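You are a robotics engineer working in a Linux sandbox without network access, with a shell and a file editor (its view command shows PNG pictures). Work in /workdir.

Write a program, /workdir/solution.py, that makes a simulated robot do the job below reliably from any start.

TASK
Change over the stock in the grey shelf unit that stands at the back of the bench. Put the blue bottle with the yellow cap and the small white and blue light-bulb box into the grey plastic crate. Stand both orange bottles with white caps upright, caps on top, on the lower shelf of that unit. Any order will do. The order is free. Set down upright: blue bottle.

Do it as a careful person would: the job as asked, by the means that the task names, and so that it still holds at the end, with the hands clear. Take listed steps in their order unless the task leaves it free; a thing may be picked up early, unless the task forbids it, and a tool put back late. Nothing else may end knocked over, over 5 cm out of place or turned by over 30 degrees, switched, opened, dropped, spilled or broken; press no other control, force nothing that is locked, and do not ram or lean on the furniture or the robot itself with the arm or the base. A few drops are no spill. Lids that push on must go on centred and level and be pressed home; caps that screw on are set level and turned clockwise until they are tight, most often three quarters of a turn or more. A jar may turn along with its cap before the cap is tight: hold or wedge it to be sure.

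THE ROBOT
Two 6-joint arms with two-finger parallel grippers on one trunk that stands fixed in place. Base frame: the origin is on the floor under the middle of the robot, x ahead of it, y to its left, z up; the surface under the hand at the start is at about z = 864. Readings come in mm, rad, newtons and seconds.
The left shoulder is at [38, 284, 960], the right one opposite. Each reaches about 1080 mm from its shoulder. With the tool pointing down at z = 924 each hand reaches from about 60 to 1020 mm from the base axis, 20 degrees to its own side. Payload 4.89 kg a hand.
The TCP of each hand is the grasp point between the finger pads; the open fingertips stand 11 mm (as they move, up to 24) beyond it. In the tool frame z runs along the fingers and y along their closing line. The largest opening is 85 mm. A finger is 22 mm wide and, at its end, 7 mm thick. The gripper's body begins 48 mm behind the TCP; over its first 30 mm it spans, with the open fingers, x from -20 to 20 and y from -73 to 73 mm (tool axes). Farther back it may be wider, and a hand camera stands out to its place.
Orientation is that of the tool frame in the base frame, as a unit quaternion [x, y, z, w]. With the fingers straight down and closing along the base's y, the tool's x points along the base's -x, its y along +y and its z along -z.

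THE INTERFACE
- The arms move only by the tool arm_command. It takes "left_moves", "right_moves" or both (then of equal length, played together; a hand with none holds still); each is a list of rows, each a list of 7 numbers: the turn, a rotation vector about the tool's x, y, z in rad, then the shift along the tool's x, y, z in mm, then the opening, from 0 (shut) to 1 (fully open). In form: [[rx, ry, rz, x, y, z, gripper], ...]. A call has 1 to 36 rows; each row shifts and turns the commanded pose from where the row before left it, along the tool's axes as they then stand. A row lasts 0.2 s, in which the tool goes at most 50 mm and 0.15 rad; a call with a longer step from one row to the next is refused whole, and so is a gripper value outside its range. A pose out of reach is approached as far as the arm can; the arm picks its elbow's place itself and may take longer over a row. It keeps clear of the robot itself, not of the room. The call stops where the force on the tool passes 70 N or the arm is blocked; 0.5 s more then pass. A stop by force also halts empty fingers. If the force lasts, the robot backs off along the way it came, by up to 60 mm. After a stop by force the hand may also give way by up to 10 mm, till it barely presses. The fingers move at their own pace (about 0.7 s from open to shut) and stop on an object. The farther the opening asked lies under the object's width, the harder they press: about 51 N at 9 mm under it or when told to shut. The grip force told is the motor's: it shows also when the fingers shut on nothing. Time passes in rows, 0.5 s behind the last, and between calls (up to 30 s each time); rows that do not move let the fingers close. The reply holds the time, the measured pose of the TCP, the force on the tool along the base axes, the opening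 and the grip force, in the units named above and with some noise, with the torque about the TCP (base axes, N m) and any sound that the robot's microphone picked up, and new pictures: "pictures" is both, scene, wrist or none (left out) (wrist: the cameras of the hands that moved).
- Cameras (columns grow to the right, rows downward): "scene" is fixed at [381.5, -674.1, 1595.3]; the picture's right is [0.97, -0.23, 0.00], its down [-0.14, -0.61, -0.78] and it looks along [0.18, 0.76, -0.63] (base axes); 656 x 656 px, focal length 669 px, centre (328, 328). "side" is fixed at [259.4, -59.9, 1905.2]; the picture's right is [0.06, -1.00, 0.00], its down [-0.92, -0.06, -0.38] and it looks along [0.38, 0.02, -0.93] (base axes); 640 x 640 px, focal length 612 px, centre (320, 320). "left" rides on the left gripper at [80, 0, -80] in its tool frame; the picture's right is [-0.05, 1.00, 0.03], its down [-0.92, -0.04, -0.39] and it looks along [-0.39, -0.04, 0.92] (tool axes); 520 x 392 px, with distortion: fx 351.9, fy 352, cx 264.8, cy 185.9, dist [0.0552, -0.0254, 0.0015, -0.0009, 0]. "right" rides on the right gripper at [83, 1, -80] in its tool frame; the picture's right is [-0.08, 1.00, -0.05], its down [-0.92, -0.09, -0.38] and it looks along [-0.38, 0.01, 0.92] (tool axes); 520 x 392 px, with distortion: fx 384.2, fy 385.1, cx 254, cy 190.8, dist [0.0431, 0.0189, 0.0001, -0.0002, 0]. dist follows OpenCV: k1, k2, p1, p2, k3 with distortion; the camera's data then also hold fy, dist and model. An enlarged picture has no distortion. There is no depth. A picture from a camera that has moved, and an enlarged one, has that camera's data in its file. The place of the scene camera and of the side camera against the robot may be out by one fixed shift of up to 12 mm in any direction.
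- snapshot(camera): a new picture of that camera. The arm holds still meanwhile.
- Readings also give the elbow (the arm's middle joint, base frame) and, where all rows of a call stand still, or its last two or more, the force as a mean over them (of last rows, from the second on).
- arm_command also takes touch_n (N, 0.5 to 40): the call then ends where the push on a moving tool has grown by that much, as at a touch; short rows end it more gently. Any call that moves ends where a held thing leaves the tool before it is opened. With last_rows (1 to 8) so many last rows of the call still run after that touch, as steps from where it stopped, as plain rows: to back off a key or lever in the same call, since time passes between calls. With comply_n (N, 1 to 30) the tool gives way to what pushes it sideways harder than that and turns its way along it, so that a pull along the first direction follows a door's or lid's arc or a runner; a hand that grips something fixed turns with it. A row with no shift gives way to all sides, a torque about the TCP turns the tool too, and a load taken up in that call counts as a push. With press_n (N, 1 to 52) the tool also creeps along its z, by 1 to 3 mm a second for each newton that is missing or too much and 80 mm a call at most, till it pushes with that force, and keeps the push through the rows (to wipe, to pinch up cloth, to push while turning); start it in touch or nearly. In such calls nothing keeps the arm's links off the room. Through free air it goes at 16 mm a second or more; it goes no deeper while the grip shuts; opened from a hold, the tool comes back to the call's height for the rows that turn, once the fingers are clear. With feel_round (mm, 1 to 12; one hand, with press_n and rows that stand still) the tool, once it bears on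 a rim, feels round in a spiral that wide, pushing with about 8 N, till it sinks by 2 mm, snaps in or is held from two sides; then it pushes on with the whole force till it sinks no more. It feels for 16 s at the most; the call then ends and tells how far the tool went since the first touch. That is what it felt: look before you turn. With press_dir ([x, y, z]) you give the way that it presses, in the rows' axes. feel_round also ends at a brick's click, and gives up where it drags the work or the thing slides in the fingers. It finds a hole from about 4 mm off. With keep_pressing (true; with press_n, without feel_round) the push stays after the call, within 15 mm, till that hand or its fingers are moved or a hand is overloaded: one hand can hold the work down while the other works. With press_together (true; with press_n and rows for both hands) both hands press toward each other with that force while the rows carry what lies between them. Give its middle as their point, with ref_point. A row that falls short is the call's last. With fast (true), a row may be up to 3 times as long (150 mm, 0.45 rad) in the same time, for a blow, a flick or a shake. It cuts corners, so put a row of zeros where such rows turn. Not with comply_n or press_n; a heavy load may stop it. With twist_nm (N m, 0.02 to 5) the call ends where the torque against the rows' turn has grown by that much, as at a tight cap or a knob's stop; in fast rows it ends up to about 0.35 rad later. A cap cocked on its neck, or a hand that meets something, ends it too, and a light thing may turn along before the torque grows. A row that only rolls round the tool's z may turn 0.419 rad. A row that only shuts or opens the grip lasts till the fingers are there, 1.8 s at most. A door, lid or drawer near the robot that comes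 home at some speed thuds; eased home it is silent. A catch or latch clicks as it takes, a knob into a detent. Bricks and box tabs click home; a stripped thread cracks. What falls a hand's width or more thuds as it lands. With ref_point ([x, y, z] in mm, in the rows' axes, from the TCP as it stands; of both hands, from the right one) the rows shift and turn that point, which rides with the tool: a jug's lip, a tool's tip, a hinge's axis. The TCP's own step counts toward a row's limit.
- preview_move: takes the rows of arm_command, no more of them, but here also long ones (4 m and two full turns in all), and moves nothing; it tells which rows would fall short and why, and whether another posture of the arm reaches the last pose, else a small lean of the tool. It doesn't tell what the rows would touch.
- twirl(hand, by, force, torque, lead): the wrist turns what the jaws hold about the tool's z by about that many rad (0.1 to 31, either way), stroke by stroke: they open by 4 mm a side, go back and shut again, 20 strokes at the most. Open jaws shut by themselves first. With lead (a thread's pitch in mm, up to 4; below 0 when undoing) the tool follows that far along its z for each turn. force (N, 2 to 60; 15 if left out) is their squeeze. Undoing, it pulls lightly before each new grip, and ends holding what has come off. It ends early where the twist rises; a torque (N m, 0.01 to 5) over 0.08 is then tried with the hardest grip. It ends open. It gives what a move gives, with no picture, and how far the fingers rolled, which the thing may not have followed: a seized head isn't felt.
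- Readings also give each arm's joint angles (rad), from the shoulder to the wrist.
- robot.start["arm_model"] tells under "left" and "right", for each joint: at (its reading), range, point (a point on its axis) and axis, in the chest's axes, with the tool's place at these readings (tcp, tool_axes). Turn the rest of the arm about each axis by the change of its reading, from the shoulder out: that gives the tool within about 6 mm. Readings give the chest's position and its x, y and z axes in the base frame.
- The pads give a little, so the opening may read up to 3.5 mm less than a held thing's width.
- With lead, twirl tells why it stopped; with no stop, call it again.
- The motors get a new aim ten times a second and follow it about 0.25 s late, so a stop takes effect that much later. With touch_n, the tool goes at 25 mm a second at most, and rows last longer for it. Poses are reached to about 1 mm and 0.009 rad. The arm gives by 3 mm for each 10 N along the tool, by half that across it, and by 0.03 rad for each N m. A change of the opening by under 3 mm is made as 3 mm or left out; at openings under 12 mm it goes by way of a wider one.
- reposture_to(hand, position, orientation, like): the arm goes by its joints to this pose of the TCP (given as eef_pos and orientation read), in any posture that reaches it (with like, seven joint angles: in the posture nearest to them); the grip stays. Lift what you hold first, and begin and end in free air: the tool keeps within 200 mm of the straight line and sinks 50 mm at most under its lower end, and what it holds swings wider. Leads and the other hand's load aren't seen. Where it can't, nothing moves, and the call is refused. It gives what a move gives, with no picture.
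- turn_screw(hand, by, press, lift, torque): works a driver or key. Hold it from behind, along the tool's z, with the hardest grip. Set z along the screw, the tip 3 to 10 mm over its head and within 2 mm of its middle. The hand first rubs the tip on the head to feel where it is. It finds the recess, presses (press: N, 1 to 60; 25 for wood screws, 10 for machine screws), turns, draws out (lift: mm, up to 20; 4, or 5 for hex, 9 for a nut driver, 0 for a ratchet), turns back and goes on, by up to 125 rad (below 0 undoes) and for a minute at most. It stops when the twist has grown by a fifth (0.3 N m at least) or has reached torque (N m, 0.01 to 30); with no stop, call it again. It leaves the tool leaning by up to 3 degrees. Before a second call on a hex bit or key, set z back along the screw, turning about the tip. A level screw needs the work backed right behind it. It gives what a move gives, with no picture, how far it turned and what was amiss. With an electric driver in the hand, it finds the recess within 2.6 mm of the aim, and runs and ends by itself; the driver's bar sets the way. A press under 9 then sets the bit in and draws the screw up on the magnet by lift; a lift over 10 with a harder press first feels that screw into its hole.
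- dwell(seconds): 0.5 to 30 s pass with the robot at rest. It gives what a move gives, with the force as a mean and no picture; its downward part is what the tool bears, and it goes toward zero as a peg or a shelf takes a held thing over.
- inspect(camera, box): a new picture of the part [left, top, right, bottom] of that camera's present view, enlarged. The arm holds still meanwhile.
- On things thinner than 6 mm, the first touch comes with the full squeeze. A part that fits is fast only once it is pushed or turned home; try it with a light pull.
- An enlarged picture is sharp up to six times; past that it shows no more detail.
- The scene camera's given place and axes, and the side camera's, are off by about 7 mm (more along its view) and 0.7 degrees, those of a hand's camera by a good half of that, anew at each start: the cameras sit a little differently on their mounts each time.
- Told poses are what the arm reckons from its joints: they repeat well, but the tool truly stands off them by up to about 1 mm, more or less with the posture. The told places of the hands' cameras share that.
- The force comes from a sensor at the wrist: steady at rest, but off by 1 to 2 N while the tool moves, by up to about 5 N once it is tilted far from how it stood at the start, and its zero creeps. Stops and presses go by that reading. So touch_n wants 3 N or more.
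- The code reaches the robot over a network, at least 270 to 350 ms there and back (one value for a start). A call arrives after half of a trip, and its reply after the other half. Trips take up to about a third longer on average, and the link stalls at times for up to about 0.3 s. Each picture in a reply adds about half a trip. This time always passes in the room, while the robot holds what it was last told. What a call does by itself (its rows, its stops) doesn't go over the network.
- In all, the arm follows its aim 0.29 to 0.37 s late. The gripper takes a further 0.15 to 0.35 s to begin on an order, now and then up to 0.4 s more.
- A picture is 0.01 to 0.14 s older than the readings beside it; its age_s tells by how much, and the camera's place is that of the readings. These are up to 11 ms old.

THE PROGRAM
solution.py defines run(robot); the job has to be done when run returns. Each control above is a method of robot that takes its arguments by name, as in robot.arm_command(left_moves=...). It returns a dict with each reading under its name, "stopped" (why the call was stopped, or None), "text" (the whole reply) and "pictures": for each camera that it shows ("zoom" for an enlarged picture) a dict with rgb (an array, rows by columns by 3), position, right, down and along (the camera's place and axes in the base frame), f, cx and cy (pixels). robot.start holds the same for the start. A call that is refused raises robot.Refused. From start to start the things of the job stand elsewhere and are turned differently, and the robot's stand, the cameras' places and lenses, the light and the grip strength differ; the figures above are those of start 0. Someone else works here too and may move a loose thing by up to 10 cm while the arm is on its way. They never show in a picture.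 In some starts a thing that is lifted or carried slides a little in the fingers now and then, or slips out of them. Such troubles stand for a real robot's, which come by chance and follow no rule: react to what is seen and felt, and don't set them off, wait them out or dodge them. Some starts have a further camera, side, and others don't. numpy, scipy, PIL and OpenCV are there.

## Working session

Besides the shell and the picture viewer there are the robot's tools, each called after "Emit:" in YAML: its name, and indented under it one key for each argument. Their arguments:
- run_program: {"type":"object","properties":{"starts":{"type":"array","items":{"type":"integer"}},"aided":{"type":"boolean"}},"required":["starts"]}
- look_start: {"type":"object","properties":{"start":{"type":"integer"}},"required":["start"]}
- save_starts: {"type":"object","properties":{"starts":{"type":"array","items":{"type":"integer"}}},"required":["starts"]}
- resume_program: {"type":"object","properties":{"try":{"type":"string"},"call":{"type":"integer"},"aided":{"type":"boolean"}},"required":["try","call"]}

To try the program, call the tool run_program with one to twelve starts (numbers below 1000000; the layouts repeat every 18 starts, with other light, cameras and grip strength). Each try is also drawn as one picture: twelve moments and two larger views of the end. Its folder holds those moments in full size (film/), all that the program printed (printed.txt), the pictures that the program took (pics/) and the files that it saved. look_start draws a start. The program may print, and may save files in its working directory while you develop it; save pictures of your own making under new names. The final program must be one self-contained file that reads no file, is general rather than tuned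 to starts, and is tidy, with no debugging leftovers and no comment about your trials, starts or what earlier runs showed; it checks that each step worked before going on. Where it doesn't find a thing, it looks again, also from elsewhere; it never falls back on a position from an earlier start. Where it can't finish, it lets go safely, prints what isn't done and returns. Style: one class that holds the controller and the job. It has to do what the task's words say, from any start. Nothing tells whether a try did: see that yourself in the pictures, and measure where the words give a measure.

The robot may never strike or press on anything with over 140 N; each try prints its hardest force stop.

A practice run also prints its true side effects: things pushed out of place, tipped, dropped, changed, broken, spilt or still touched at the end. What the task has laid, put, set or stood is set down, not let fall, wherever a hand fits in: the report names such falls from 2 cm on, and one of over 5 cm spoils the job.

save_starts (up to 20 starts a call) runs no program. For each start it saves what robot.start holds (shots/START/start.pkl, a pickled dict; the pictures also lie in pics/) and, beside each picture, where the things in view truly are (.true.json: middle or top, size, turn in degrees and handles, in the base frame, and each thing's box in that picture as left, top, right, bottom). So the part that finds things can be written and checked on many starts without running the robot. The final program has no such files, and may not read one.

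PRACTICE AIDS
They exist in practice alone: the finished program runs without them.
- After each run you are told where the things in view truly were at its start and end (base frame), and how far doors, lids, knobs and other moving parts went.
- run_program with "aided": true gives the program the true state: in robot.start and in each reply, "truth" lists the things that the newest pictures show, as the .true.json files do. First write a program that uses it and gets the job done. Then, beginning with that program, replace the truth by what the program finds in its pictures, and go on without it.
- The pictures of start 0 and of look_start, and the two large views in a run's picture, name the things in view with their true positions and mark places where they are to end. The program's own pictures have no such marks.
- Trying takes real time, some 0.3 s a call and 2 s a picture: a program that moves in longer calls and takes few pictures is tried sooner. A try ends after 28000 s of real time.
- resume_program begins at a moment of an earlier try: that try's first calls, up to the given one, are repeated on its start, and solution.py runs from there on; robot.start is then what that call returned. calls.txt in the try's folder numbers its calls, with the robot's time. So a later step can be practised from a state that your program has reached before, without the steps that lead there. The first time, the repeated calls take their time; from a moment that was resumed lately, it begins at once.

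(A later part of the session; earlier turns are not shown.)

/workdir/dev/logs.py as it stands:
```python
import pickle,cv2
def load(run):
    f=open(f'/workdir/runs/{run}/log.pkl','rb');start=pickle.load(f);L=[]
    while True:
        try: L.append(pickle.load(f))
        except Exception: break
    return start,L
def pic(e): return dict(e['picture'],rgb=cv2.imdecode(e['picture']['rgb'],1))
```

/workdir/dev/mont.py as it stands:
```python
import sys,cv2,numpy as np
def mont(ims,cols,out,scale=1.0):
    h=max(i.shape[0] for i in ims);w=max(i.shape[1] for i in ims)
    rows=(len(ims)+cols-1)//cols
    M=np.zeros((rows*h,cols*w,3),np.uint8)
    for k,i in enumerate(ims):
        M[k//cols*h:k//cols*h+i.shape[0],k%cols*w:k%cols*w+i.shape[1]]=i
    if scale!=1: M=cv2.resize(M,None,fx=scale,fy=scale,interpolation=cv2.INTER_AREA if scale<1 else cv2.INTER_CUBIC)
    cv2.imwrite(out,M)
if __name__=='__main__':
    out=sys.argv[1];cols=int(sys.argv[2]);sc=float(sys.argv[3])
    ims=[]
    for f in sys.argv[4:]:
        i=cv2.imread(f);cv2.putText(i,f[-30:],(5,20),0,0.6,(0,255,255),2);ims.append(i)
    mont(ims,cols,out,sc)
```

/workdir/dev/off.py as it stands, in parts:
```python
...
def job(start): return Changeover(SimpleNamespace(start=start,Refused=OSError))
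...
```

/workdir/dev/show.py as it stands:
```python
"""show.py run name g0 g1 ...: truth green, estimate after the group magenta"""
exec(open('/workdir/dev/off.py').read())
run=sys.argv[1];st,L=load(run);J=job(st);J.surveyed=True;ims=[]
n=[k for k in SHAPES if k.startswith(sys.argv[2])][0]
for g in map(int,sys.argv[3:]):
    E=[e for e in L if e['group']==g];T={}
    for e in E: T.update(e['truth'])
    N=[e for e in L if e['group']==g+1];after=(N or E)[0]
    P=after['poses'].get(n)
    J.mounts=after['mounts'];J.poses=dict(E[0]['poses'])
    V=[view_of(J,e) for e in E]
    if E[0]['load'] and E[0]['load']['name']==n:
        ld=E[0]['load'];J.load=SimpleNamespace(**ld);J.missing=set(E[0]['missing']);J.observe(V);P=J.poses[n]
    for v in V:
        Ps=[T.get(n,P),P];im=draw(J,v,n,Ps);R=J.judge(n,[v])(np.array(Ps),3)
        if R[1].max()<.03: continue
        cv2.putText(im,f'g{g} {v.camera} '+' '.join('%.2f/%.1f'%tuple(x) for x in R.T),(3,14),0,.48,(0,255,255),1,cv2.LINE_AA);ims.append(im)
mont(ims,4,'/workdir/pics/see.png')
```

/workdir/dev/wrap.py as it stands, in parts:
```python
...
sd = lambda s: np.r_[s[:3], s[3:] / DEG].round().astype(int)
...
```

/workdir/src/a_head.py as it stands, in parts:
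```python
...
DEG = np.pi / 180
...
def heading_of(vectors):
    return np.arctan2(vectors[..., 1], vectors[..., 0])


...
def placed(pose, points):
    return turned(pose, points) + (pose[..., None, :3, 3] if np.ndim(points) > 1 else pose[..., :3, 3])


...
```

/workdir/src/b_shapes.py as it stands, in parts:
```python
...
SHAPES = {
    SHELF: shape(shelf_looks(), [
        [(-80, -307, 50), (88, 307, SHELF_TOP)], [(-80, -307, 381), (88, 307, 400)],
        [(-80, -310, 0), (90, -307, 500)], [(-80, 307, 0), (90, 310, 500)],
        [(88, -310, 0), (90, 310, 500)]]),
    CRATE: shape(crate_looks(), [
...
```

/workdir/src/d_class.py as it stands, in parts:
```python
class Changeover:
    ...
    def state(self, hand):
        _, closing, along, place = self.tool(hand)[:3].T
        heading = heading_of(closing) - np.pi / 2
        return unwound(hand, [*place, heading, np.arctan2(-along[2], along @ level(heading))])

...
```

Emit:
run_program:
  starts: [233,300,301,302,303,304,305,306,307,308,309,310]

```text
start 233: the program ran to its end; ended at 383 s after 214 calls; force stops 0; side effects: none; picture: runs/011_start233/film.png
truly, at the start (base frame, mm): bathroom cleaner bottle middle [527.0, -36.0, 899.0], turned -65.0 degrees; lower display shelf top [946.0, 47.0, 935.0], turned -90.0 degrees; boxed bulb middle [904.0, -2.0, 992.0], turned -117.0 degrees; tote top [506.0, 12.0, 877.0], turned 25.0 degrees; toilet gel bottle middle [928.0, 174.0, 1029.0], turned -143.0 degrees; bathroom cleaner bottle middle [464.0, -276.0, 978.0], turned -99.0 degrees; bathroom cleaner cap middle [464.0, -276.0, 1079.0], turned -99.0 degrees; grey tote middle [506.0, 12.0, 920.0], turned 25.0 degrees; bathroom cleaner cap middle [620.0, 7.0, 899.0],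 turned -65.0 degrees; battery box middle [417.0, -387.0, 885.0], turned -90.0 degrees; toilet gel cap middle [928.0, 174.0, 1129.0], turned -143.0 degrees; print key middle [783.0, -404.0, 966.0], slid to -0.0 (shut 0.0, open 2.0); clear key middle [784.0, -459.0, 966.0], slid to -0.0 (shut 0.0, open 2.0)
truly, at the end (base frame, mm): bathroom cleaner bottle middle [924.0, -196.0, 1048.0], turned -117.0 degrees; lower display shelf top [946.0, 47.0, 935.0], turned -90.0 degrees; boxed bulb middle [588.0, 13.0, 934.0]; tote top [506.0, 12.0, 877.0], turned 25.0 degrees; toilet gel bottle middle [410.0, -36.0, 971.0], turned 112.0 degrees; bathroom cleaner bottle middle [943.0, 25.0, 1048.0], turned -149.0 degrees; hand soap box middle [726.0, 799.0, 1350.0], turned -87.0 degrees
truly, parts that move: print key slides from 0 (shut) to 2 (open) mm: -0 at the start, -0 to -0 on the way, -0 at the end; clear key slides from 0 (shut) to 2 (open) mm: -0 at the start, -0 to -0 on the way, -0 at the end; left bench drawer slides from 0 (shut) to 330 (open) mm: 0 at the start, 0 to 0 on the way, 0 at the end; labeller roll lid turns from 0 (shut) to 105 (open) degrees: -0 at the start, -0 to -0 on the way, -0 at the end
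#30 g11 first r z215 m-20
#76 g19 light r z85 m-8
   w 50.2 N 7.8
#123 g27 blue  l z184 m-10
#169 g35 secon r z150 m-9
The stock is changed over.
calls 214 robot 380 real 930 cpu 82

start 300: the program ran to its end; ended at 421 s after 232 calls; force stops 0; side effects: none; picture: runs/011_start300/film.png
truly, at the start (base frame, mm): bathroom cleaner bottle middle [451.0, 716.0, 899.0], turned -73.0 degrees; lower display shelf top [643.0, 992.0, 934.0], turned -43.0 degrees; boxed bulb middle [765.0, 866.0, 992.0], turned 180.0 degrees; tote top [436.0, 766.0, 876.0], turned 17.0 degrees; toilet gel bottle middle [704.0, 1017.0, 1028.0], turned -57.0 degrees; bathroom cleaner bottle middle [603.0, 402.0, 977.0], turned -40.0 degrees; bathroom cleaner cap middle [603.0, 402.0, 1079.0], turned -40.0 degrees; grey tote middle [436.0, 766.0, 919.0], turned 17.0 degrees; bathroom cleaner cap middle [548.0, 746.0, 899.0], turned -73.0 degrees
truly, at the end (base frame, mm): bathroom cleaner bottle middle [514.0, 1086.0, 1047.0], turned -60.0 degrees; lower display shelf top [643.0, 992.0, 934.0], turned -43.0 degrees; boxed bulb middle [508.0, 788.0, 934.0]; tote top [436.0, 766.0, 876.0], turned 17.0 degrees; toilet gel bottle middle [330.0, 769.0, 970.0], turned -102.0 degrees; bathroom cleaner bottle middle [804.0, 839.0, 1047.0], turned 11.0 degrees; toilet gel cap middle [330.0, 769.0, 1071.0], turned -102.0 degrees; grey tote middle [436.0, 766.0, 919.0], turned 17.0 degrees
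truly, parts that move: print key slides from 0 (shut) to 2 (open) mm: -0 at the start, -0 to -0 on the way, -0 at the end; left bench drawer slides from 0 (shut) to 330 (open) mm: 0 at the start, 0 to 0 on the way, 0 at the end; labeller roll lid turns from 0 (shut) to 105 (open) degrees: -0 at the start, -0 to -0 on the way, -0 at the end; clear key slides from 0 (shut) to 2 (open) mm: -0 at the start, -0 to -0 on the way, -0 at the end; order carton front flap turns from -90 (shut) to 60 (open) degrees: 6 at the start, 6 to 6 on the way, 6 at the end
#31 g11 secon l z215 m-15
#77 g19 light l z85 m-8
transfer: the light-bulb box is not where it was
#96 g23 light l z85 m-8
   w 48.1 N 2.2
   set down #131 (3) dz -17.6 dF [1.1 0.4 3. ]
#142 g31 blue  l z184 m-14
#187 g39 first l z150 m-9
   set down #221 (3) dz -5.1 dF [1.  0.2 4.9]
The stock is changed over.
calls 232 robot 418 real 953 cpu 93

start 301: the program ran to its end; ended at 402 s after 227 calls; force stops 0; side effects: none; picture: runs/011_start301/film.png
truly, at the start (base frame, mm): bathroom cleaner bottle middle [513.0, 71.0, 895.0], turned 126.0 degrees; lower display shelf top [968.0, 95.0, 930.0], turned -88.0 degrees; boxed bulb middle [967.0, 13.0, 987.0], turned 79.0 degrees; tote top [543.0, 29.0, 872.0], turned -144.0 degrees; toilet gel bottle middle [919.0, 172.0, 1024.0], turned 7.0 degrees; bathroom cleaner bottle middle [641.0, -397.0, 973.0], turned 94.0 degrees; bathroom cleaner cap middle [641.0, -397.0, 1074.0], turned 94.0 degrees; grey tote middle [543.0, 29.0, 915.0], turned -144.0 degrees; bathroom cleaner cap middle [431.0, 11.0, 895.0], turned 126.0 degrees; print key middle [819.0, -361.0, 962.0], slid to -0.0 (shut 0.0, open 2.0); battery box middle [510.0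, -480.0, 880.0], turned -88.0 degrees; clear key middle [822.0, -416.0, 962.0], slid to -0.0 (shut 0.0, open 2.0)
truly, at the end (base frame, mm): bathroom cleaner bottle middle [935.0, 213.0, 1043.0], turned -101.0 degrees; lower display shelf top [968.0, 95.0, 930.0], turned -88.0 degrees; boxed bulb middle [483.0, -15.0, 929.0]; tote top [544.0, 29.0, 872.0], turned -144.0 degrees; toilet gel bottle middle [644.0, 17.0, 966.0], turned 41.0 degrees; bathroom cleaner bottle middle [949.0, -144.0, 1043.0], turned -32.0 degrees; hand soap box middle [725.0, 840.0, 1345.0], turned -85.0 degrees
truly, parts that move: print key slides from 0 (shut) to 2 (open) mm: -0 at the start, -0 to -0 on the way, -0 at the end; clear key slides from 0 (shut) to 2 (open) mm: -0 at the start, -0 to -0 on the way, -0 at the end; labeller roll lid turns from 0 (shut) to 105 (open) degrees: -0 at the start, -0 to -0 on the way, -0 at the end; left bench drawer slides from 0 (shut) to 330 (open) mm: 0 at the start, 0 to 0 on the way, 0 at the end
#30 g11 secon r z150 m-16
#76 g19 blue  l z184 m-22
#121 g27 first l z215 m-17
#168 g35 light l z85 m-12
   g37 #177 moved light-b [  2.3 -69.5   0.3] tilt 0.3 yaw -3
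transfer: the light-bulb box is not where it was
#183 g38 light l z85 m-22
   w 55.1 N 6.9
   set down #216 (3) dz -16.6 dF [-0.3  0.3  3. ]
The stock is changed over.
calls 227 robot 400 real 939 cpu 92

start 302: the program ran to its end; ended at 451 s after 235 calls; force stops 0; side effects: none; picture: runs/011_start302/film.png
truly, at the start (base frame, mm): bathroom cleaner bottle middle [446.0, 175.0, 898.0], turned 172.0 degrees; lower display shelf top [967.0, 122.0, 934.0], turned -90.0 degrees; boxed bulb middle [968.0, -110.0, 991.0], turned -138.0 degrees; tote top [498.0, 168.0, 876.0], turned -98.0 degrees; toilet gel bottle middle [955.0, 122.0, 1028.0], turned 3.0 degrees; bathroom cleaner bottle middle [645.0, -144.0, 977.0], turned 151.0 degrees; bathroom cleaner cap middle [645.0, -144.0, 1078.0], turned 151.0 degrees; grey tote middle [498.0, 168.0, 919.0], turned -98.0 degrees; bathroom cleaner cap middle [432.0, 75.0, 898.0], turned 172.0 degrees; battery box middle [484.0, -268.0, 884.0], turned -90.0 degrees
truly, at the end (base frame, mm): bathroom cleaner bottle middle [943.0, 305.0, 1047.0], turned -114.0 degrees; lower display shelf top [967.0, 122.0, 934.0], turned -90.0 degrees; boxed bulb middle [487.0, 94.0, 933.0]; tote top [498.0, 168.0, 876.0], turned -98.0 degrees; toilet gel bottle middle [547.0, 262.0, 970.0], turned -12.0 degrees; bathroom cleaner bottle middle [960.0, -36.0, 1047.0], turned 140.0 degrees; kitchen scale tare button middle [594.0, -790.0, 883.0], slid to -0.0 (shut 0.0, open 2.0); kitchen scale middle [680.0, -735.0, 873.0], turned -90.0 degrees; clear key middle [797.0, -381.0, 966.0], slid to -0.0 (shut 0.0, open 2.0)
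truly, parts that move: kitchen scale tare button slides from 0 (shut) to 2 (open) mm: -0 at the start, -0 to -0 on the way, -0 at the end; print key slides from 0 (shut) to 2 (open) mm: -0 at the start, -0 to -0 on the way, -0 at the end; clear key slides from 0 (shut) to 2 (open) mm: -0 at the start, -0 to -0 on the way, -0 at the end; left bench drawer slides from 0 (shut) to 330 (open) mm: 0 at the start, 0 to 0 on the way, 0 at the end; order carton front flap turns from -90 (shut) to 60 (open) degrees: 6 at the start, 6 to 6 on the way, 6 at the end; labeller roll lid turns from 0 (shut) to 105 (open) degrees: -0 at the start, -0 to -0 on the way, -0 at the end
#31 g11 secon l z215 m-16
#77 g19 light l z85 m-9
   w 53.3 N 5.8
   set down #111 (3) dz -16.7 dF [-0.6  0.1  3.5]
#122 g27 blue  l z184 m-9
#167 g35 first r z215 m-8
   #189 STOP stopped in row 8 (right hand): the held thing left the tool; the commanded pose is now the measured one
carry: stopped in row 8 (right hand): the held thing left the tool; the commanded pose is now the measured one
carry: the first orange bottle is not in the hand
   g40 missing set()
   g40 #194 moved first o [-35.5 -11.8  -0.1] tilt 0.1 yaw -6
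#194 g40 first r z215 m-8
The stock is changed over.
calls 235 robot 448 real 1008 cpu 112

start 303: the program ran to its end; ended at 376 s after 212 calls; force stops 0; side effects: none; picture: runs/011_start303/film.png
truly, at the start (base frame, mm): bathroom cleaner bottle middle [594.0, 69.0, 898.0], turned -136.0 degrees; boxed bulb middle [930.0, -27.0, 991.0], turned -52.0 degrees; tote top [632.0, 105.0, 876.0], turned -46.0 degrees; toilet gel bottle middle [936.0, 165.0, 1028.0], turned 126.0 degrees; bathroom cleaner bottle middle [481.0, -286.0, 977.0], turned -169.0 degrees; bathroom cleaner cap middle [481.0, -286.0, 1078.0], turned -169.0 degrees; bathroom cleaner cap middle [665.0, -5.0, 898.0], turned -136.0 degrees
truly, at the end (base frame, mm): bathroom cleaner bottle middle [901.0, -244.0, 1047.0], turned -116.0 degrees; lower display shelf top [950.0, -27.0, 934.0], turned -96.0 degrees; boxed bulb middle [708.0, 72.0, 933.0]; tote top [632.0, 105.0, 876.0], turned -46.0 degrees; toilet gel bottle middle [539.0, 150.0, 970.0], turned 51.0 degrees; bathroom cleaner bottle middle [936.0, 76.0, 1047.0], turned -139.0 degrees; clear key middle [731.0, -511.0, 965.0], slid to -0.0 (shut 0.0, open 2.0); print key middle [736.0, -457.0, 965.0], slid to -0.0 (shut 0.0, open 2.0); price labeller middle [775.0, -551.0, 971.0], turned -96.0 degrees; battery box middle [587.0, -421.0, 884.0], turned -96.0 degrees; labeller roll lid middle [819.0, -496.0, 969.0], turned to -0.0 degrees (shut 0.0, open 105.0); kitchen scale middle [579.0, -852.0, 873.0], turned -96.0 degrees
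truly, parts that move: clear key slides from 0 (shut) to 2 (open) mm: -0 at the start, -0 to -0 on the way, -0 at the end; print key slides from 0 (shut) to 2 (open) mm: -0 at the start, -0 to -0 on the way, -0 at the end; labeller roll lid turns from 0 (shut) to 105 (open) degrees: -0 at the start, -0 to -0 on the way, -0 at the end; left bench drawer slides from 0 (shut) to 330 (open) mm: 0 at the start, 0 to 0 on the way, 0 at the end
#30 g11 secon r z215 m-16
#76 g19 light r z85 m-8
   w 56.0 N 4.7
#121 g27 blue  l z184 m-9
#166 g35 first l z215 m-10
The stock is changed over.
calls 212 robot 374 real 873 cpu 91

start 304: the program ran to its end; ended at 1011 s after 410 calls; force stops 0; side effects: tote was pushed out of place; bath cleaner was dropped, not set down; picture: runs/011_start304/film.png
truly, at the start (base frame, mm): bathroom cleaner bottle middle [465.0, 316.0, 889.0], turned 60.0 degrees; lower display shelf top [851.0, 225.0, 924.0], turned -87.0 degrees; boxed bulb middle [896.0, 90.0, 982.0], turned -101.0 degrees; tote top [439.0, 271.0, 866.0], turned 150.0 degrees; toilet gel bottle middle [855.0, 226.0, 1018.0], turned 145.0 degrees; bathroom cleaner bottle middle [533.0, -411.0, 967.0], turned -137.0 degrees; bathroom cleaner cap middle [377.0, 367.0, 889.0], turned 60.0 degrees; grey tote middle [439.0, 271.0, 909.0], turned 150.0 degrees; bathroom cleaner cap middle [533.0, -411.0, 1069.0], turned -137.0 degrees; toilet gel cap middle [855.0, 226.0, 1119.0], turned 145.0 degrees
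truly, at the end (base frame, mm): bathroom cleaner bottle middle [812.0, 443.0, 1037.0], turned -86.0 degrees; lower display shelf top [851.0, 225.0, 924.0], turned -87.0 degrees; boxed bulb middle [599.0, 439.0, 924.0]; tote top [517.0, 434.0, 866.0], turned 160.0 degrees; toilet gel bottle middle [423.0, 470.0, 960.0], turned 66.0 degrees; bathroom cleaner bottle middle [568.0, 626.0, 17.0], turned -102.0 degrees; toilet gel cap middle [423.0, 470.0, 1061.0], turned 71.0 degrees; kitchen scale tare button middle [534.0, -708.0, 873.0], slid to -0.0 (shut 0.0, open 2.0); kitchen scale middle [617.0, -649.0, 863.0], turned -87.0 degrees; battery box middle [405.0, -428.0, 874.0], turned -87.0 degrees; clear key middle [712.0, -288.0, 956.0], slid to -0.0 (shut 0.0, open 2.0); price labeller middle [763.0, -320.0, 962.0], turned -87.0 degrees
truly, parts that move: kitchen scale tare button slides from 0 (shut) to 2 (open) mm: -0 at the start, -0 to -0 on the way, -0 at the end; print key slides from 0 (shut) to 2 (open) mm: -0 at the start, -0 to -0 on the way, -0 at the end; labeller roll lid turns from 0 (shut) to 105 (open) degrees: -0 at the start, -0 to -0 on the way, -0 at the end; clear key slides from 0 (shut) to 2 (open) mm: -0 at the start, -0 to -0 on the way, -0 at the end; left bench drawer slides from 0 (shut) to 330 (open) mm: 0 at the start, 0 to 0 on the way, 0 at the end
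#30 g11 secon l z215 m-17
#79 g19 light r z85 m-11
   g21 #87 moved light-b [-12.5  11.6  -0. ] tilt 0.0 yaw -1
transfer: the light-bulb box is not where it was
#97 g23 light r z85 m-11
   w 48.8 N 4.9
#144 g31 blue  r z184 m-10
#190 g39 first l z215 m-9
transfer: the first orange bottle is not in the hand
   g43 missing {'blue bottle', 'first orange bottle', 'light-bulb box'}
   g43 #214 moved crate [ 37.1 184.5  -0.1] tilt 0.2 yaw 8
   #220 heard: thud
   g58 missing {'first orange bottle'}
   g58 #252 moved blue bo [100.6 224.4 -84.5] tilt 90.3 yaw -5
   g58 #252 moved light-b [ 76.8 174.    0.4] tilt 0.3 yaw 9
#252 g58 blue  l z95 m-19
   #253 heard: thud, thud
   g59 #257 moved crate [ 36.1 -13.8  -0.7] tilt 0.1 yaw 1
transfer: there is no room to take the blue bottle
#293 g72 blue  l z184 m-19
   #306 STOP stopped in row 15 (left hand): the held thing left the tool; the commanded pose is now the measured one
transfer: the blue bottle is not in the hand
   g75 missing {'first orange bottle'}
   g75 #312 moved blue bo [  1.8   3.4 -22.2] tilt 12.5 yaw 0
#338 g86 blue  l z184 m-18
Not done: first orange bottle
calls 410 robot 1010 real 2585 cpu 267

start 305: the program ran to its end; ended at 385 s after 213 calls; force stops 0; side effects: none; picture: runs/011_start305/film.png
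truly, at the start (base frame, mm): bathroom cleaner bottle middle [527.0, -36.0, 899.0], turned -65.0 degrees; lower display shelf top [946.0, 47.0, 935.0], turned -90.0 degrees; boxed bulb middle [904.0, -2.0, 992.0], turned -117.0 degrees; tote top [506.0, 12.0, 877.0], turned 25.0 degrees; toilet gel bottle middle [928.0, 174.0, 1029.0], turned -143.0 degrees; bathroom cleaner bottle middle [464.0, -276.0, 978.0], turned -99.0 degrees; bathroom cleaner cap middle [464.0, -276.0, 1079.0], turned -99.0 degrees; battery box middle [417.0, -387.0, 885.0], turned -90.0 degrees; grey tote middle [506.0, 12.0, 920.0], turned 25.0 degrees; print key middle [783.0, -404.0, 966.0], slid to -0.0 (shut 0.0, open 2.0); bathroom cleaner cap middle [620.0, 7.0, 899.0], turned -65.0 degrees; clear key middle [784.0, -459.0, 966.0], slid to -0.0 (shut 0.0, open 2.0)
truly, at the end (base frame, mm): bathroom cleaner bottle middle [924.0, -193.0, 1048.0], turned -115.0 degrees; lower display shelf top [946.0, 47.0, 935.0], turned -90.0 degrees; boxed bulb middle [587.0, 12.0, 934.0]; tote top [506.0, 12.0, 877.0], turned 25.0 degrees; toilet gel bottle middle [411.0, 42.0, 971.0], turned -158.0 degrees; bathroom cleaner bottle middle [945.0, 26.0, 1048.0], turned -151.0 degrees; clear key middle [784.0, -459.0, 966.0], slid to -0.0 (shut 0.0, open 2.0); print key middle [783.0, -404.0, 966.0], slid to -0.0 (shut 0.0, open 2.0); battery box middle [417.0, -387.0, 885.0], turned -90.0 degrees; price labeller middle [833.0, -494.0, 972.0], turned -90.0 degrees; hand soap box middle [726.0, 799.0, 1350.0], turned -87.0 degrees; kitchen scale middle [672.0, -815.0, 874.0], turned -90.0 degrees
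truly, parts that move: print key slides from 0 (shut) to 2 (open) mm: -0 at the start, -0 to -0 on the way, -0 at the end; clear key slides from 0 (shut) to 2 (open) mm: -0 at the start, -0 to -0 on the way, -0 at the end; labeller roll lid turns from 0 (shut) to 105 (open) degrees: -0 at the start, -0 to -0 on the way, -0 at the end; left bench drawer slides from 0 (shut) to 330 (open) mm: 0 at the start, 0 to 0 on the way, 0 at the end; order carton left flap turns from -90 (shut) to 60 (open) degrees: 7 at the start, 7 to 7 on the way, 7 at the end
#31 g11 secon r z215 m-20
#77 g19 light r z85 m-8
   w 55.2 N 5.6
#122 g27 blue  l z184 m-10
#168 g35 first r z150 m-9
The stock is changed over.
calls 213 robot 383 real 898 cpu 92

start 306: the program ran to its end; ended at 387 s after 212 calls; force stops 0; side effects: none; picture: runs/011_start306/film.png
truly, at the start (base frame, mm): bathroom cleaner bottle middle [502.0, 36.0, 899.0], turned -74.0 degrees; lower display shelf top [864.0, 125.0, 934.0], turned -87.0 degrees; boxed bulb middle [843.0, -43.0, 992.0], turned -17.0 degrees; tote top [487.0, 86.0, 876.0], turned 16.0 degrees; toilet gel bottle middle [886.0, 128.0, 1028.0], turned 151.0 degrees; bathroom cleaner bottle middle [479.0, -321.0, 977.0], turned -89.0 degrees; bathroom cleaner cap middle [479.0, -321.0, 1079.0], turned -89.0 degrees; grey tote middle [487.0, 86.0, 919.0], turned 16.0 degrees; bathroom cleaner cap middle [599.0, 64.0, 899.0], turned -74.0 degrees; toilet gel cap middle [886.0, 128.0, 1129.0], turned 151.0 degrees; battery box middle [362.0, -328.0, 884.0], turned -87.0 degrees
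truly, at the end (base frame, mm): bathroom cleaner bottle middle [828.0, 323.0, 1047.0], turned -99.0 degrees; lower display shelf top [864.0, 125.0, 934.0], turned -87.0 degrees; boxed bulb middle [569.0, 74.0, 934.0]; tote top [487.0, 87.0, 876.0], turned 16.0 degrees; toilet gel bottle middle [381.0, 92.0, 970.0], turned 121.0 degrees; bathroom cleaner bottle middle [862.0, 66.0, 1047.0], turned -150.0 degrees; hand soap box middle [615.0, 868.0, 1349.0], turned -84.0 degrees; kitchen scale middle [595.0, -688.0, 873.0], turned -86.0 degrees; clear key middle [721.0, -387.0, 966.0], slid to -0.0 (shut 0.0, open 2.0); price labeller middle [771.0, -420.0, 972.0], turned -87.0 degrees; white basket middle [652.0, 934.0, 1359.0], turned -88.0 degrees; print key middle [718.0, -332.0, 966.0], slid to -0.0 (shut 0.0, open 2.0); labeller roll lid middle [806.0, -358.0, 970.0], turned to -0.0 degrees (shut 0.0, open 105.0)
truly, parts that move: clear key slides from 0 (shut) to 2 (open) mm: -0 at the start, -0 to -0 on the way, -0 at the end; print key slides from 0 (shut) to 2 (open) mm: -0 at the start, -0 to -0 on the way, -0 at the end; kitchen scale tare button slides from 0 (shut) to 2 (open) mm: -0 at the start, -0 to -0 on the way, -0 at the end; labeller roll lid turns from 0 (shut) to 105 (open) degrees: -0 at the start, -0 to -0 on the way, -0 at the end
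#30 g11 secon l z215 m-16
#76 g19 light r z85 m-8
   w 54.8 N 5.5
#120 g27 blue  l z184 m-10
   g31 #142 moved blue bo* [  2.2  -1.3 -12.6] tilt 0.7 yaw -0
#167 g35 first r z150 m-9
The stock is changed over.
calls 212 robot 384 real 952 cpu 89

start 307: the program ran to its end; ended at 382 s after 211 calls; force stops 0; side effects: none; picture: runs/011_start307/film.png
truly, at the start (base frame, mm): bathroom cleaner bottle middle [501.0, 233.0, 889.0], turned -137.0 degrees; lower display shelf top [973.0, 130.0, 925.0], turned -86.0 degrees; boxed bulb middle [938.0, 21.0, 982.0], turned 108.0 degrees; tote top [535.0, 257.0, 867.0], turned -48.0 degrees; toilet gel bottle middle [958.0, 130.0, 1019.0], turned -18.0 degrees; bathroom cleaner bottle middle [594.0, 25.0, 968.0], turned 24.0 degrees; bathroom cleaner cap middle [594.0, 25.0, 1069.0], turned 24.0 degrees; grey tote middle [535.0, 257.0, 910.0], turned -48.0 degrees; battery box middle [517.0, -225.0, 875.0], turned -86.0 degrees; bathroom cleaner cap middle [570.0, 159.0, 889.0], turned -137.0 degrees; print key middle [840.0, -331.0, 956.0], slid to -0.0 (shut 0.0, open 2.0); clear key middle [844.0, -386.0, 956.0], slid to -0.0 (shut 0.0, open 2.0)
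truly, at the end (base frame, mm): bathroom cleaner bottle middle [956.0, 328.0, 1038.0], turned -88.0 degrees; lower display shelf top [973.0, 130.0, 925.0], turned -86.0 degrees; boxed bulb middle [612.0, 224.0, 924.0]; tote top [535.0, 257.0, 867.0], turned -48.0 degrees; toilet gel bottle middle [496.0, 357.0, 961.0], turned 27.0 degrees; bathroom cleaner bottle middle [977.0, 9.0, 1038.0], turned 9.0 degrees; toilet gel cap middle [496.0, 357.0, 1062.0], turned 27.0 degrees
truly, parts that move: print key slides from 0 (shut) to 2 (open) mm: -0 at the start, -0 to -0 on the way, -0 at the end; clear key slides from 0 (shut) to 2 (open) mm: -0 at the start, -0 to -0 on the way, -0 at the end; left bench drawer slides from 0 (shut) to 330 (open) mm: 0 at the start, 0 to 0 on the way, 0 at the end; order carton front flap turns from -90 (shut) to 60 (open) degrees: 6 at the start, 6 to 6 on the way, 6 at the end; labeller roll lid turns from 0 (shut) to 105 (open) degrees: -0 at the start, -0 to -0 on the way, -0 at the end
#30 g11 secon l z215 m-15
#76 g19 light r z85 m-8
   w 54.7 N 5.5
#120 g27 blue  l z184 m-11
   g30 missing {'second orange bottle'}
   g32 missing set()
#165 g35 first r z215 m-8
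The stock is changed over.
calls 211 robot 380 real 914 cpu 95

start 308: the program ran to its end; ended at 380 s after 213 calls; force stops 0; side effects: none; picture: runs/011_start308/film.png
truly, at the start (base frame, mm): bathroom cleaner bottle middle [635.0, -30.0, 896.0], turned -62.0 degrees; lower display shelf top [939.0, 34.0, 932.0], turned -92.0 degrees; boxed bulb middle [905.0, -59.0, 989.0], turned -125.0 degrees; tote top [610.0, 16.0, 874.0], turned 28.0 degrees; toilet gel bottle middle [1004.0, 225.0, 1026.0], turned 90.0 degrees; bathroom cleaner bottle middle [337.0, -9.0, 975.0], turned 2.0 degrees; bathroom cleaner cap middle [337.0, -9.0, 1076.0], turned 2.0 degrees; battery box middle [447.0, -269.0, 882.0], turned -92.0 degrees; grey tote middle [610.0, 16.0, 917.0], turned 28.0 degrees; bathroom cleaner cap middle [724.0, 18.0, 896.0], turned -62.0 degrees
truly, at the end (base frame, mm): bathroom cleaner bottle middle [917.0, -5.0, 1045.0], turned -83.0 degrees; lower display shelf top [939.0, 34.0, 932.0], turned -92.0 degrees; boxed bulb middle [664.0, 126.0, 931.0]; tote top [610.0, 16.0, 874.0], turned 28.0 degrees; toilet gel bottle middle [561.0, -50.0, 968.0], turned 45.0 degrees; bathroom cleaner bottle middle [925.0, -204.0, 1045.0], turned -31.0 degrees; clear key middle [754.0, -464.0, 963.0], slid to -0.0 (shut 0.0, open 2.0); print key middle [756.0, -409.0, 963.0], slid to -0.0 (shut 0.0, open 2.0); price labeller middle [801.0, -501.0, 969.0], turned -92.0 degrees; labeller roll lid middle [841.0, -442.0, 967.0], turned to -0.0 degrees (shut 0.0, open 105.0)
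truly, parts that move: clear key slides from 0 (shut) to 2 (open) mm: -0 at the start, -0 to -0 on the way, -0 at the end; print key slides from 0 (shut) to 2 (open) mm: -0 at the start, -0 to -0 on the way, -0 at the end; labeller roll lid turns from 0 (shut) to 105 (open) degrees: -0 at the start, -0 to -0 on the way, -0 at the end; left bench drawer slides from 0 (shut) to 330 (open) mm: 0 at the start, 0 to 0 on the way, 0 at the end
#30 g11 secon r z150 m-21
   set down #66 (4) dz -10.4 dF [ 0.5 -1.1  7.3]
#77 g19 light l z85 m-24
   w 55.2 N 4.8
#122 g27 first r z215 m-23
#168 g35 blue  l z184 m-13
The stock is changed over.
calls 213 robot 378 real 927 cpu 92

start 309: the program ran to its end; ended at 418 s after 226 calls; force stops 0; side effects: none; picture: runs/011_start309/film.png
truly, at the start (base frame, mm): bathroom cleaner bottle middle [642.0, 39.0, 888.0], turned -79.0 degrees; lower display shelf top [926.0, -39.0, 924.0], turned -93.0 degrees; boxed bulb middle [967.0, -26.0, 981.0], turned -81.0 degrees; tote top [631.0, 90.0, 865.0], turned 11.0 degrees; toilet gel bottle middle [889.0, 197.0, 1017.0], turned 131.0 degrees; bathroom cleaner bottle middle [405.0, -485.0, 966.0], turned 49.0 degrees; grey tote middle [631.0, 90.0, 908.0], turned 11.0 degrees; bathroom cleaner cap middle [405.0, -485.0, 1068.0], turned 49.0 degrees; toilet gel cap middle [889.0, 197.0, 1118.0], turned 131.0 degrees; bathroom cleaner cap middle [741.0, 59.0, 888.0], turned -79.0 degrees
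truly, at the end (base frame, mm): bathroom cleaner bottle middle [891.0, -211.0, 1036.0], turned -106.0 degrees; lower display shelf top [926.0, -39.0, 924.0], turned -93.0 degrees; boxed bulb middle [711.0, 70.0, 923.0]; tote top [631.0, 90.0, 866.0], turned 11.0 degrees; toilet gel bottle middle [527.0, 107.0, 959.0], turned 100.0 degrees; bathroom cleaner bottle middle [924.0, 1.0, 1036.0], turned 27.0 degrees; hand soap box middle [724.0, 722.0, 1338.0], turned -87.0 degrees; clear key middle [737.0, -535.0, 955.0], slid to -0.0 (shut 0.0, open 2.0); print key middle [739.0, -480.0, 955.0], slid to -0.0 (shut 0.0, open 2.0); battery box middle [511.0, -450.0, 873.0], turned -93.0 degrees; price labeller middle [784.0, -573.0, 961.0], turned -93.0 degrees; white basket middle [764.0, 786.0, 1348.0], turned -91.0 degrees; labeller roll lid middle [825.0, -514.0, 959.0], turned to -0.0 degrees (shut 0.0, open 105.0)
truly, parts that move: clear key slides from 0 (shut) to 2 (open) mm: -0 at the start, -0 to -0 on the way, -0 at the end; print key slides from 0 (shut) to 2 (open) mm: -0 at the start, -0 to -0 on the way, -0 at the end; labeller roll lid turns from 0 (shut) to 105 (open) degrees: -0 at the start, -0 to -0 on the way, -0 at the end; left bench drawer slides from 0 (shut) to 330 (open) mm: 0 at the start, 0 to 0 on the way, 0 at the end; order carton left flap turns from -90 (shut) to 60 (open) degrees: 7 at the start, 7 to 7 on the way, 7 at the end; right bench drawer slides from 0 (shut) to 330 (open) mm: -0 at the start, -0 to -0 on the way, -0 at the end
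#30 g11 secon r z215 m-15
#76 g19 light l z85 m-9
   g21 #84 moved light-b [-18.8  43.9  -0.5] tilt 0.1 yaw -5
transfer: the light-bulb box is not where it was
#90 g22 light r z85 m-8
   w 55.3 N 5.0
   set down #125 (4) dz -13.9 dF [0.8 0.  3.6]
#136 g30 blue  r z184 m-8
#181 g38 first r z150 m-10
The stock is changed over.
calls 226 robot 416 real 975 cpu 93

start 310: the program ran to its end; ended at 371 s after 209 calls; force stops 0; side effects: none; picture: runs/011_start310/film.png
truly, at the start (base frame, mm): bathroom cleaner bottle middle [615.0, 238.0, 900.0], turned -69.0 degrees; lower display shelf top [907.0, 240.0, 936.0], turned -84.0 degrees; boxed bulb middle [918.0, 129.0, 993.0], turned -129.0 degrees; tote top [597.0, 287.0, 878.0], turned 21.0 degrees; toilet gel bottle middle [878.0, 479.0, 1030.0], turned -167.0 degrees; bathroom cleaner bottle middle [517.0, -222.0, 979.0], turned -115.0 degrees; bathroom cleaner cap middle [517.0, -222.0, 1080.0], turned -115.0 degrees; grey tote middle [597.0, 287.0, 921.0], turned 21.0 degrees; battery box middle [431.0, -245.0, 886.0], turned -84.0 degrees; bathroom cleaner cap middle [710.0, 274.0, 900.0], turned -69.0 degrees
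truly, at the end (base frame, mm): bathroom cleaner bottle middle [874.0, 292.0, 1049.0], turned -83.0 degrees; lower display shelf top [907.0, 240.0, 936.0], turned -84.0 degrees; boxed bulb middle [663.0, 310.0, 935.0]; tote top [597.0, 287.0, 878.0], turned 21.0 degrees; toilet gel bottle middle [518.0, 220.0, 972.0], turned 150.0 degrees; bathroom cleaner bottle middle [922.0, 61.0, 1049.0], turned 179.0 degrees; toilet gel cap middle [518.0, 220.0, 1073.0], turned 150.0 degrees
truly, parts that move: kitchen scale tare button slides from 0 (shut) to 2 (open) mm: -0 at the start, -0 to -0 on the way, -0 at the end; print key slides from 0 (shut) to 2 (open) mm: -0 at the start, -0 to -0 on the way, -0 at the end; left bench drawer slides from 0 (shut) to 330 (open) mm: 0 at the start, 0 to 0 on the way, 0 at the end; labeller roll lid turns from 0 (shut) to 105 (open) degrees: -0 at the start, -0 to -0 on the way, -0 at the end; clear key slides from 0 (shut) to 2 (open) mm: -0 at the start, -0 to -0 on the way, -0 at the end
#30 g11 first l z215 m-21
#76 g19 light l z85 m-10
   w 55.9 N 5.3
#118 g26 blue  l z184 m-12
#163 g34 secon r z150 m-9
The stock is changed over.
calls 209 robot 369 real 912 cpu 90
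```

View /workdir/runs/011_start304/film.png

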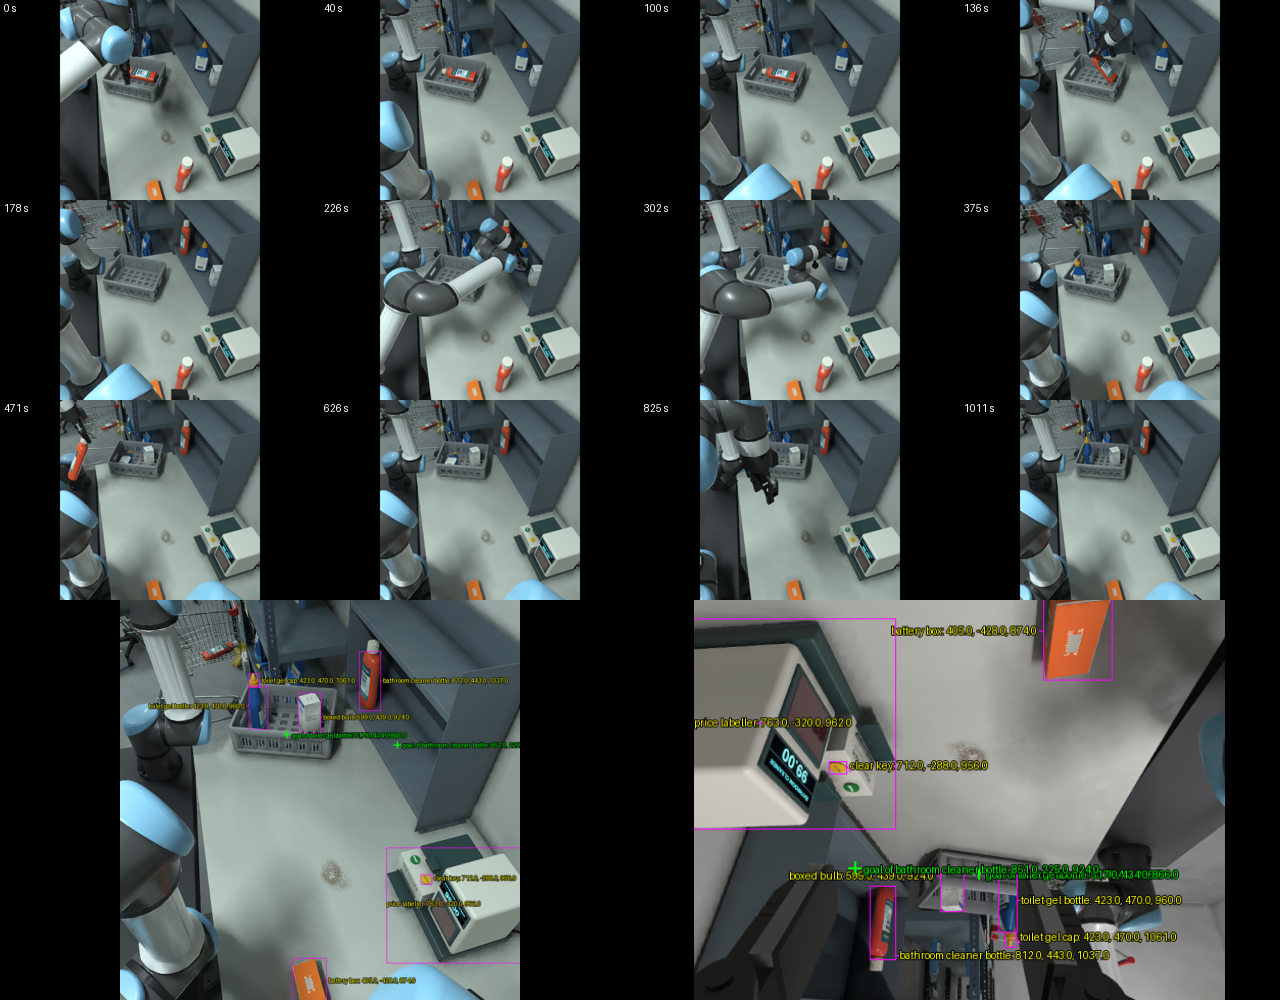

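```bash
cd /workdir; cat > dev/hist.py <<'EOF'
"""hist.py run name [g0 g1]: estimate of a thing before each group"""
exec(open('/workdir/dev/off.py').read())
st,L=load(sys.argv[1]);n=[k for k in SHAPES if k.startswith(sys.argv[2])][0];last=None;J=job(st)
g0,g1=map(int,sys.argv[3:5]) if len(sys.argv)>3 else (0,999)
for e in L:
    if e['group']==last or not g0<=e['group']<=g1: continue
    last=e['group'];J.reading=e['reading'];P=e['poses'].get(n)
    print('g%d #%d'%(last,e['call']),'L',sd(J.state('left')),'R',sd(J.state('right')),None if P is None else (placed(P,SHAPES[n].middle).round(),round(heading_of(P[:3,0])/DEG),round(np.arccos(min(1,P[2,2]))/DEG)),e['load'] and e['load']['name'][:5],'w%.0f %.0f'%(e['reading']['left_grip_width'],e['reading']['right_grip_width']),'MISS'*(n in e['missing']))
EOF
python3 dev/hist.py 011_start304 first 37 46; python3 dev/show.py 011_start304 first 39 40 41 42 43
```

```text
g37 #172 L [ 146  912 1229  -57   55] R [ 337  244 1062   45   16] (array([ 533., -410.,  968.]), -137, 0) blue  w67 29 
g38 #182 L [ 147  912 1229  -57   55] R [ 255  163 1083   45   16] (array([ 533., -410.,  968.]), -137, 0) None w67 60 
g39 #187 L [ 146  912 1229  -57   55] R [ 530 -590 1231   86   55] (array([ 533., -410.,  968.]), -137, 0) None w67 60 
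g40 #193 L [ 439 -315 1070  -45    0] R [ 530 -590 1231   86   55] (array([ 533., -410.,  968.]), -137, 0) None w67 60 
g41 #197 L [ 494 -372 1068  -45    0] R [ 530 -590 1231   86   55] (array([ 533., -410.,  968.]), -137, 0) None w67 60 
g42 #201 L [ 530 -407 1068  -45    0] R [ 530 -590 1231   86   55] (array([ 533., -410.,  968.]), -137, 0) None w67 60 
g43 #211 L [ 319  726 1239  -66   56] R [ 530 -590 1230   86   55] (array([ 538., -405.,  969.]), -137, 0) None w36 60 MISS
g44 #216 L [ 318  726 1239  -66   56] R [ 323 -292 1149  -29   45] (array([ 538., -405.,  969.]), -137, 0) None w36 60 MISS
g45 #218 L [ 318  726 1239  -66   56] R [ 436 -472 1246   32   75] (array([ 538., -405.,  969.]), -137, 0) None w36 60 MISS
g46 #221 L [ 327  494 1161  -91   46] R [ 529 -591 1230   86   55] (array([ 538., -405.,  969.]), -137, 0) None w36 60 MISS
```

View /workdir/pics/see.png

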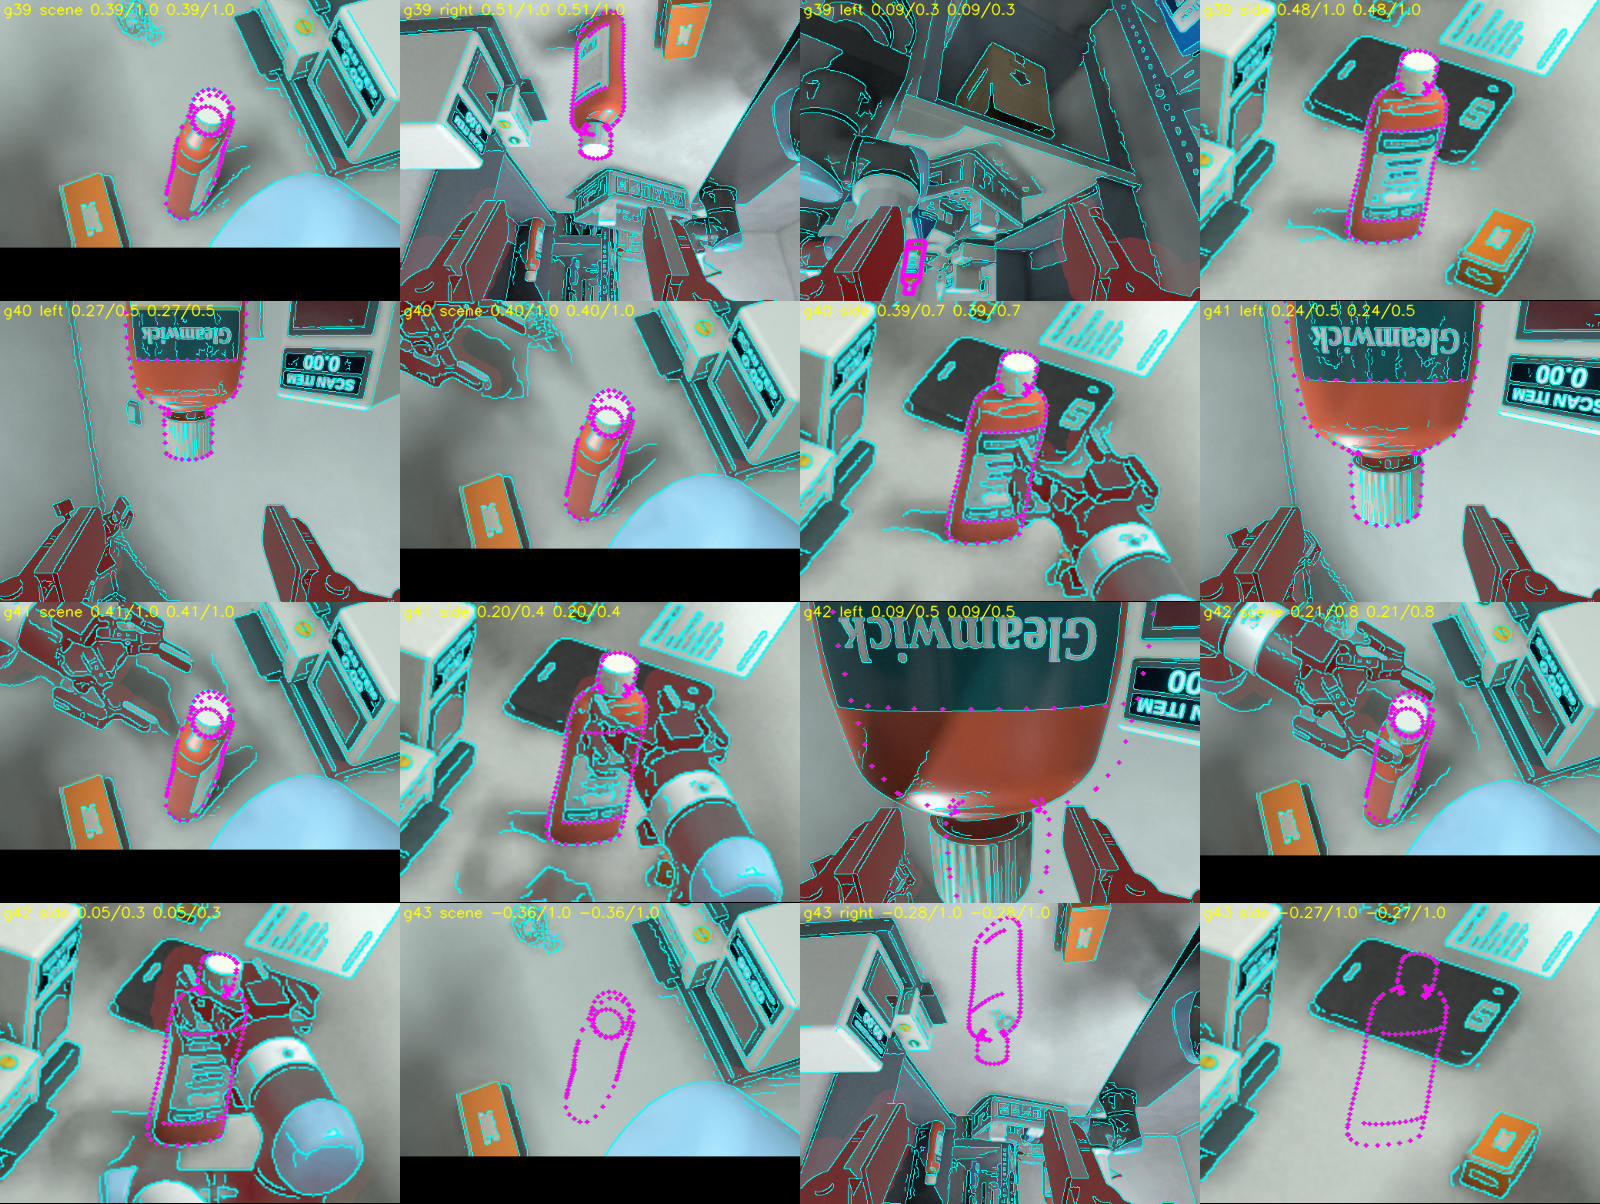

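```bash
cd /workdir; sed -n 200,212p runs/011_start304/calls.txt; cp solution.py /tmp/dev_solution.py; cat > solution.py <<'EOF'
def run(robot):
    print(robot.start["text"][:700])
    for _ in range(3):
        r = robot.dwell(seconds=.5)
        print(r["t"], r["left_grip_width"], r["left_grip_force"], r["left_ft_force"])
EOF
ls runs/011_start304; grep -n -i "not in the hand\|STOP" runs/006_start8/printed.txt
```

```text
200 389.9 s arm_command
201 390.3 s inspect
202 390.9 s inspect
203 391.5 s inspect
204 393.2 s arm_command
205 395.4 s arm_command
206 397.5 s arm_command
207 399.1 s arm_command
208 403.3 s arm_command
209 408.5 s arm_command
210 414.1 s arm_command
211 414.4 s inspect
212 415.1 s inspect
calls.txt
film
film.png
log.pkl
pics
printed.txt
solution.py
23:   #197 STOP stopped in row 5 (right hand): the held thing left the tool; the commanded pose is now the measured one
24:carry: stopped in row 5 (right hand): the held thing left the tool; the commanded pose is now the measured one
25:carry: the blue bottle is not in the hand
```

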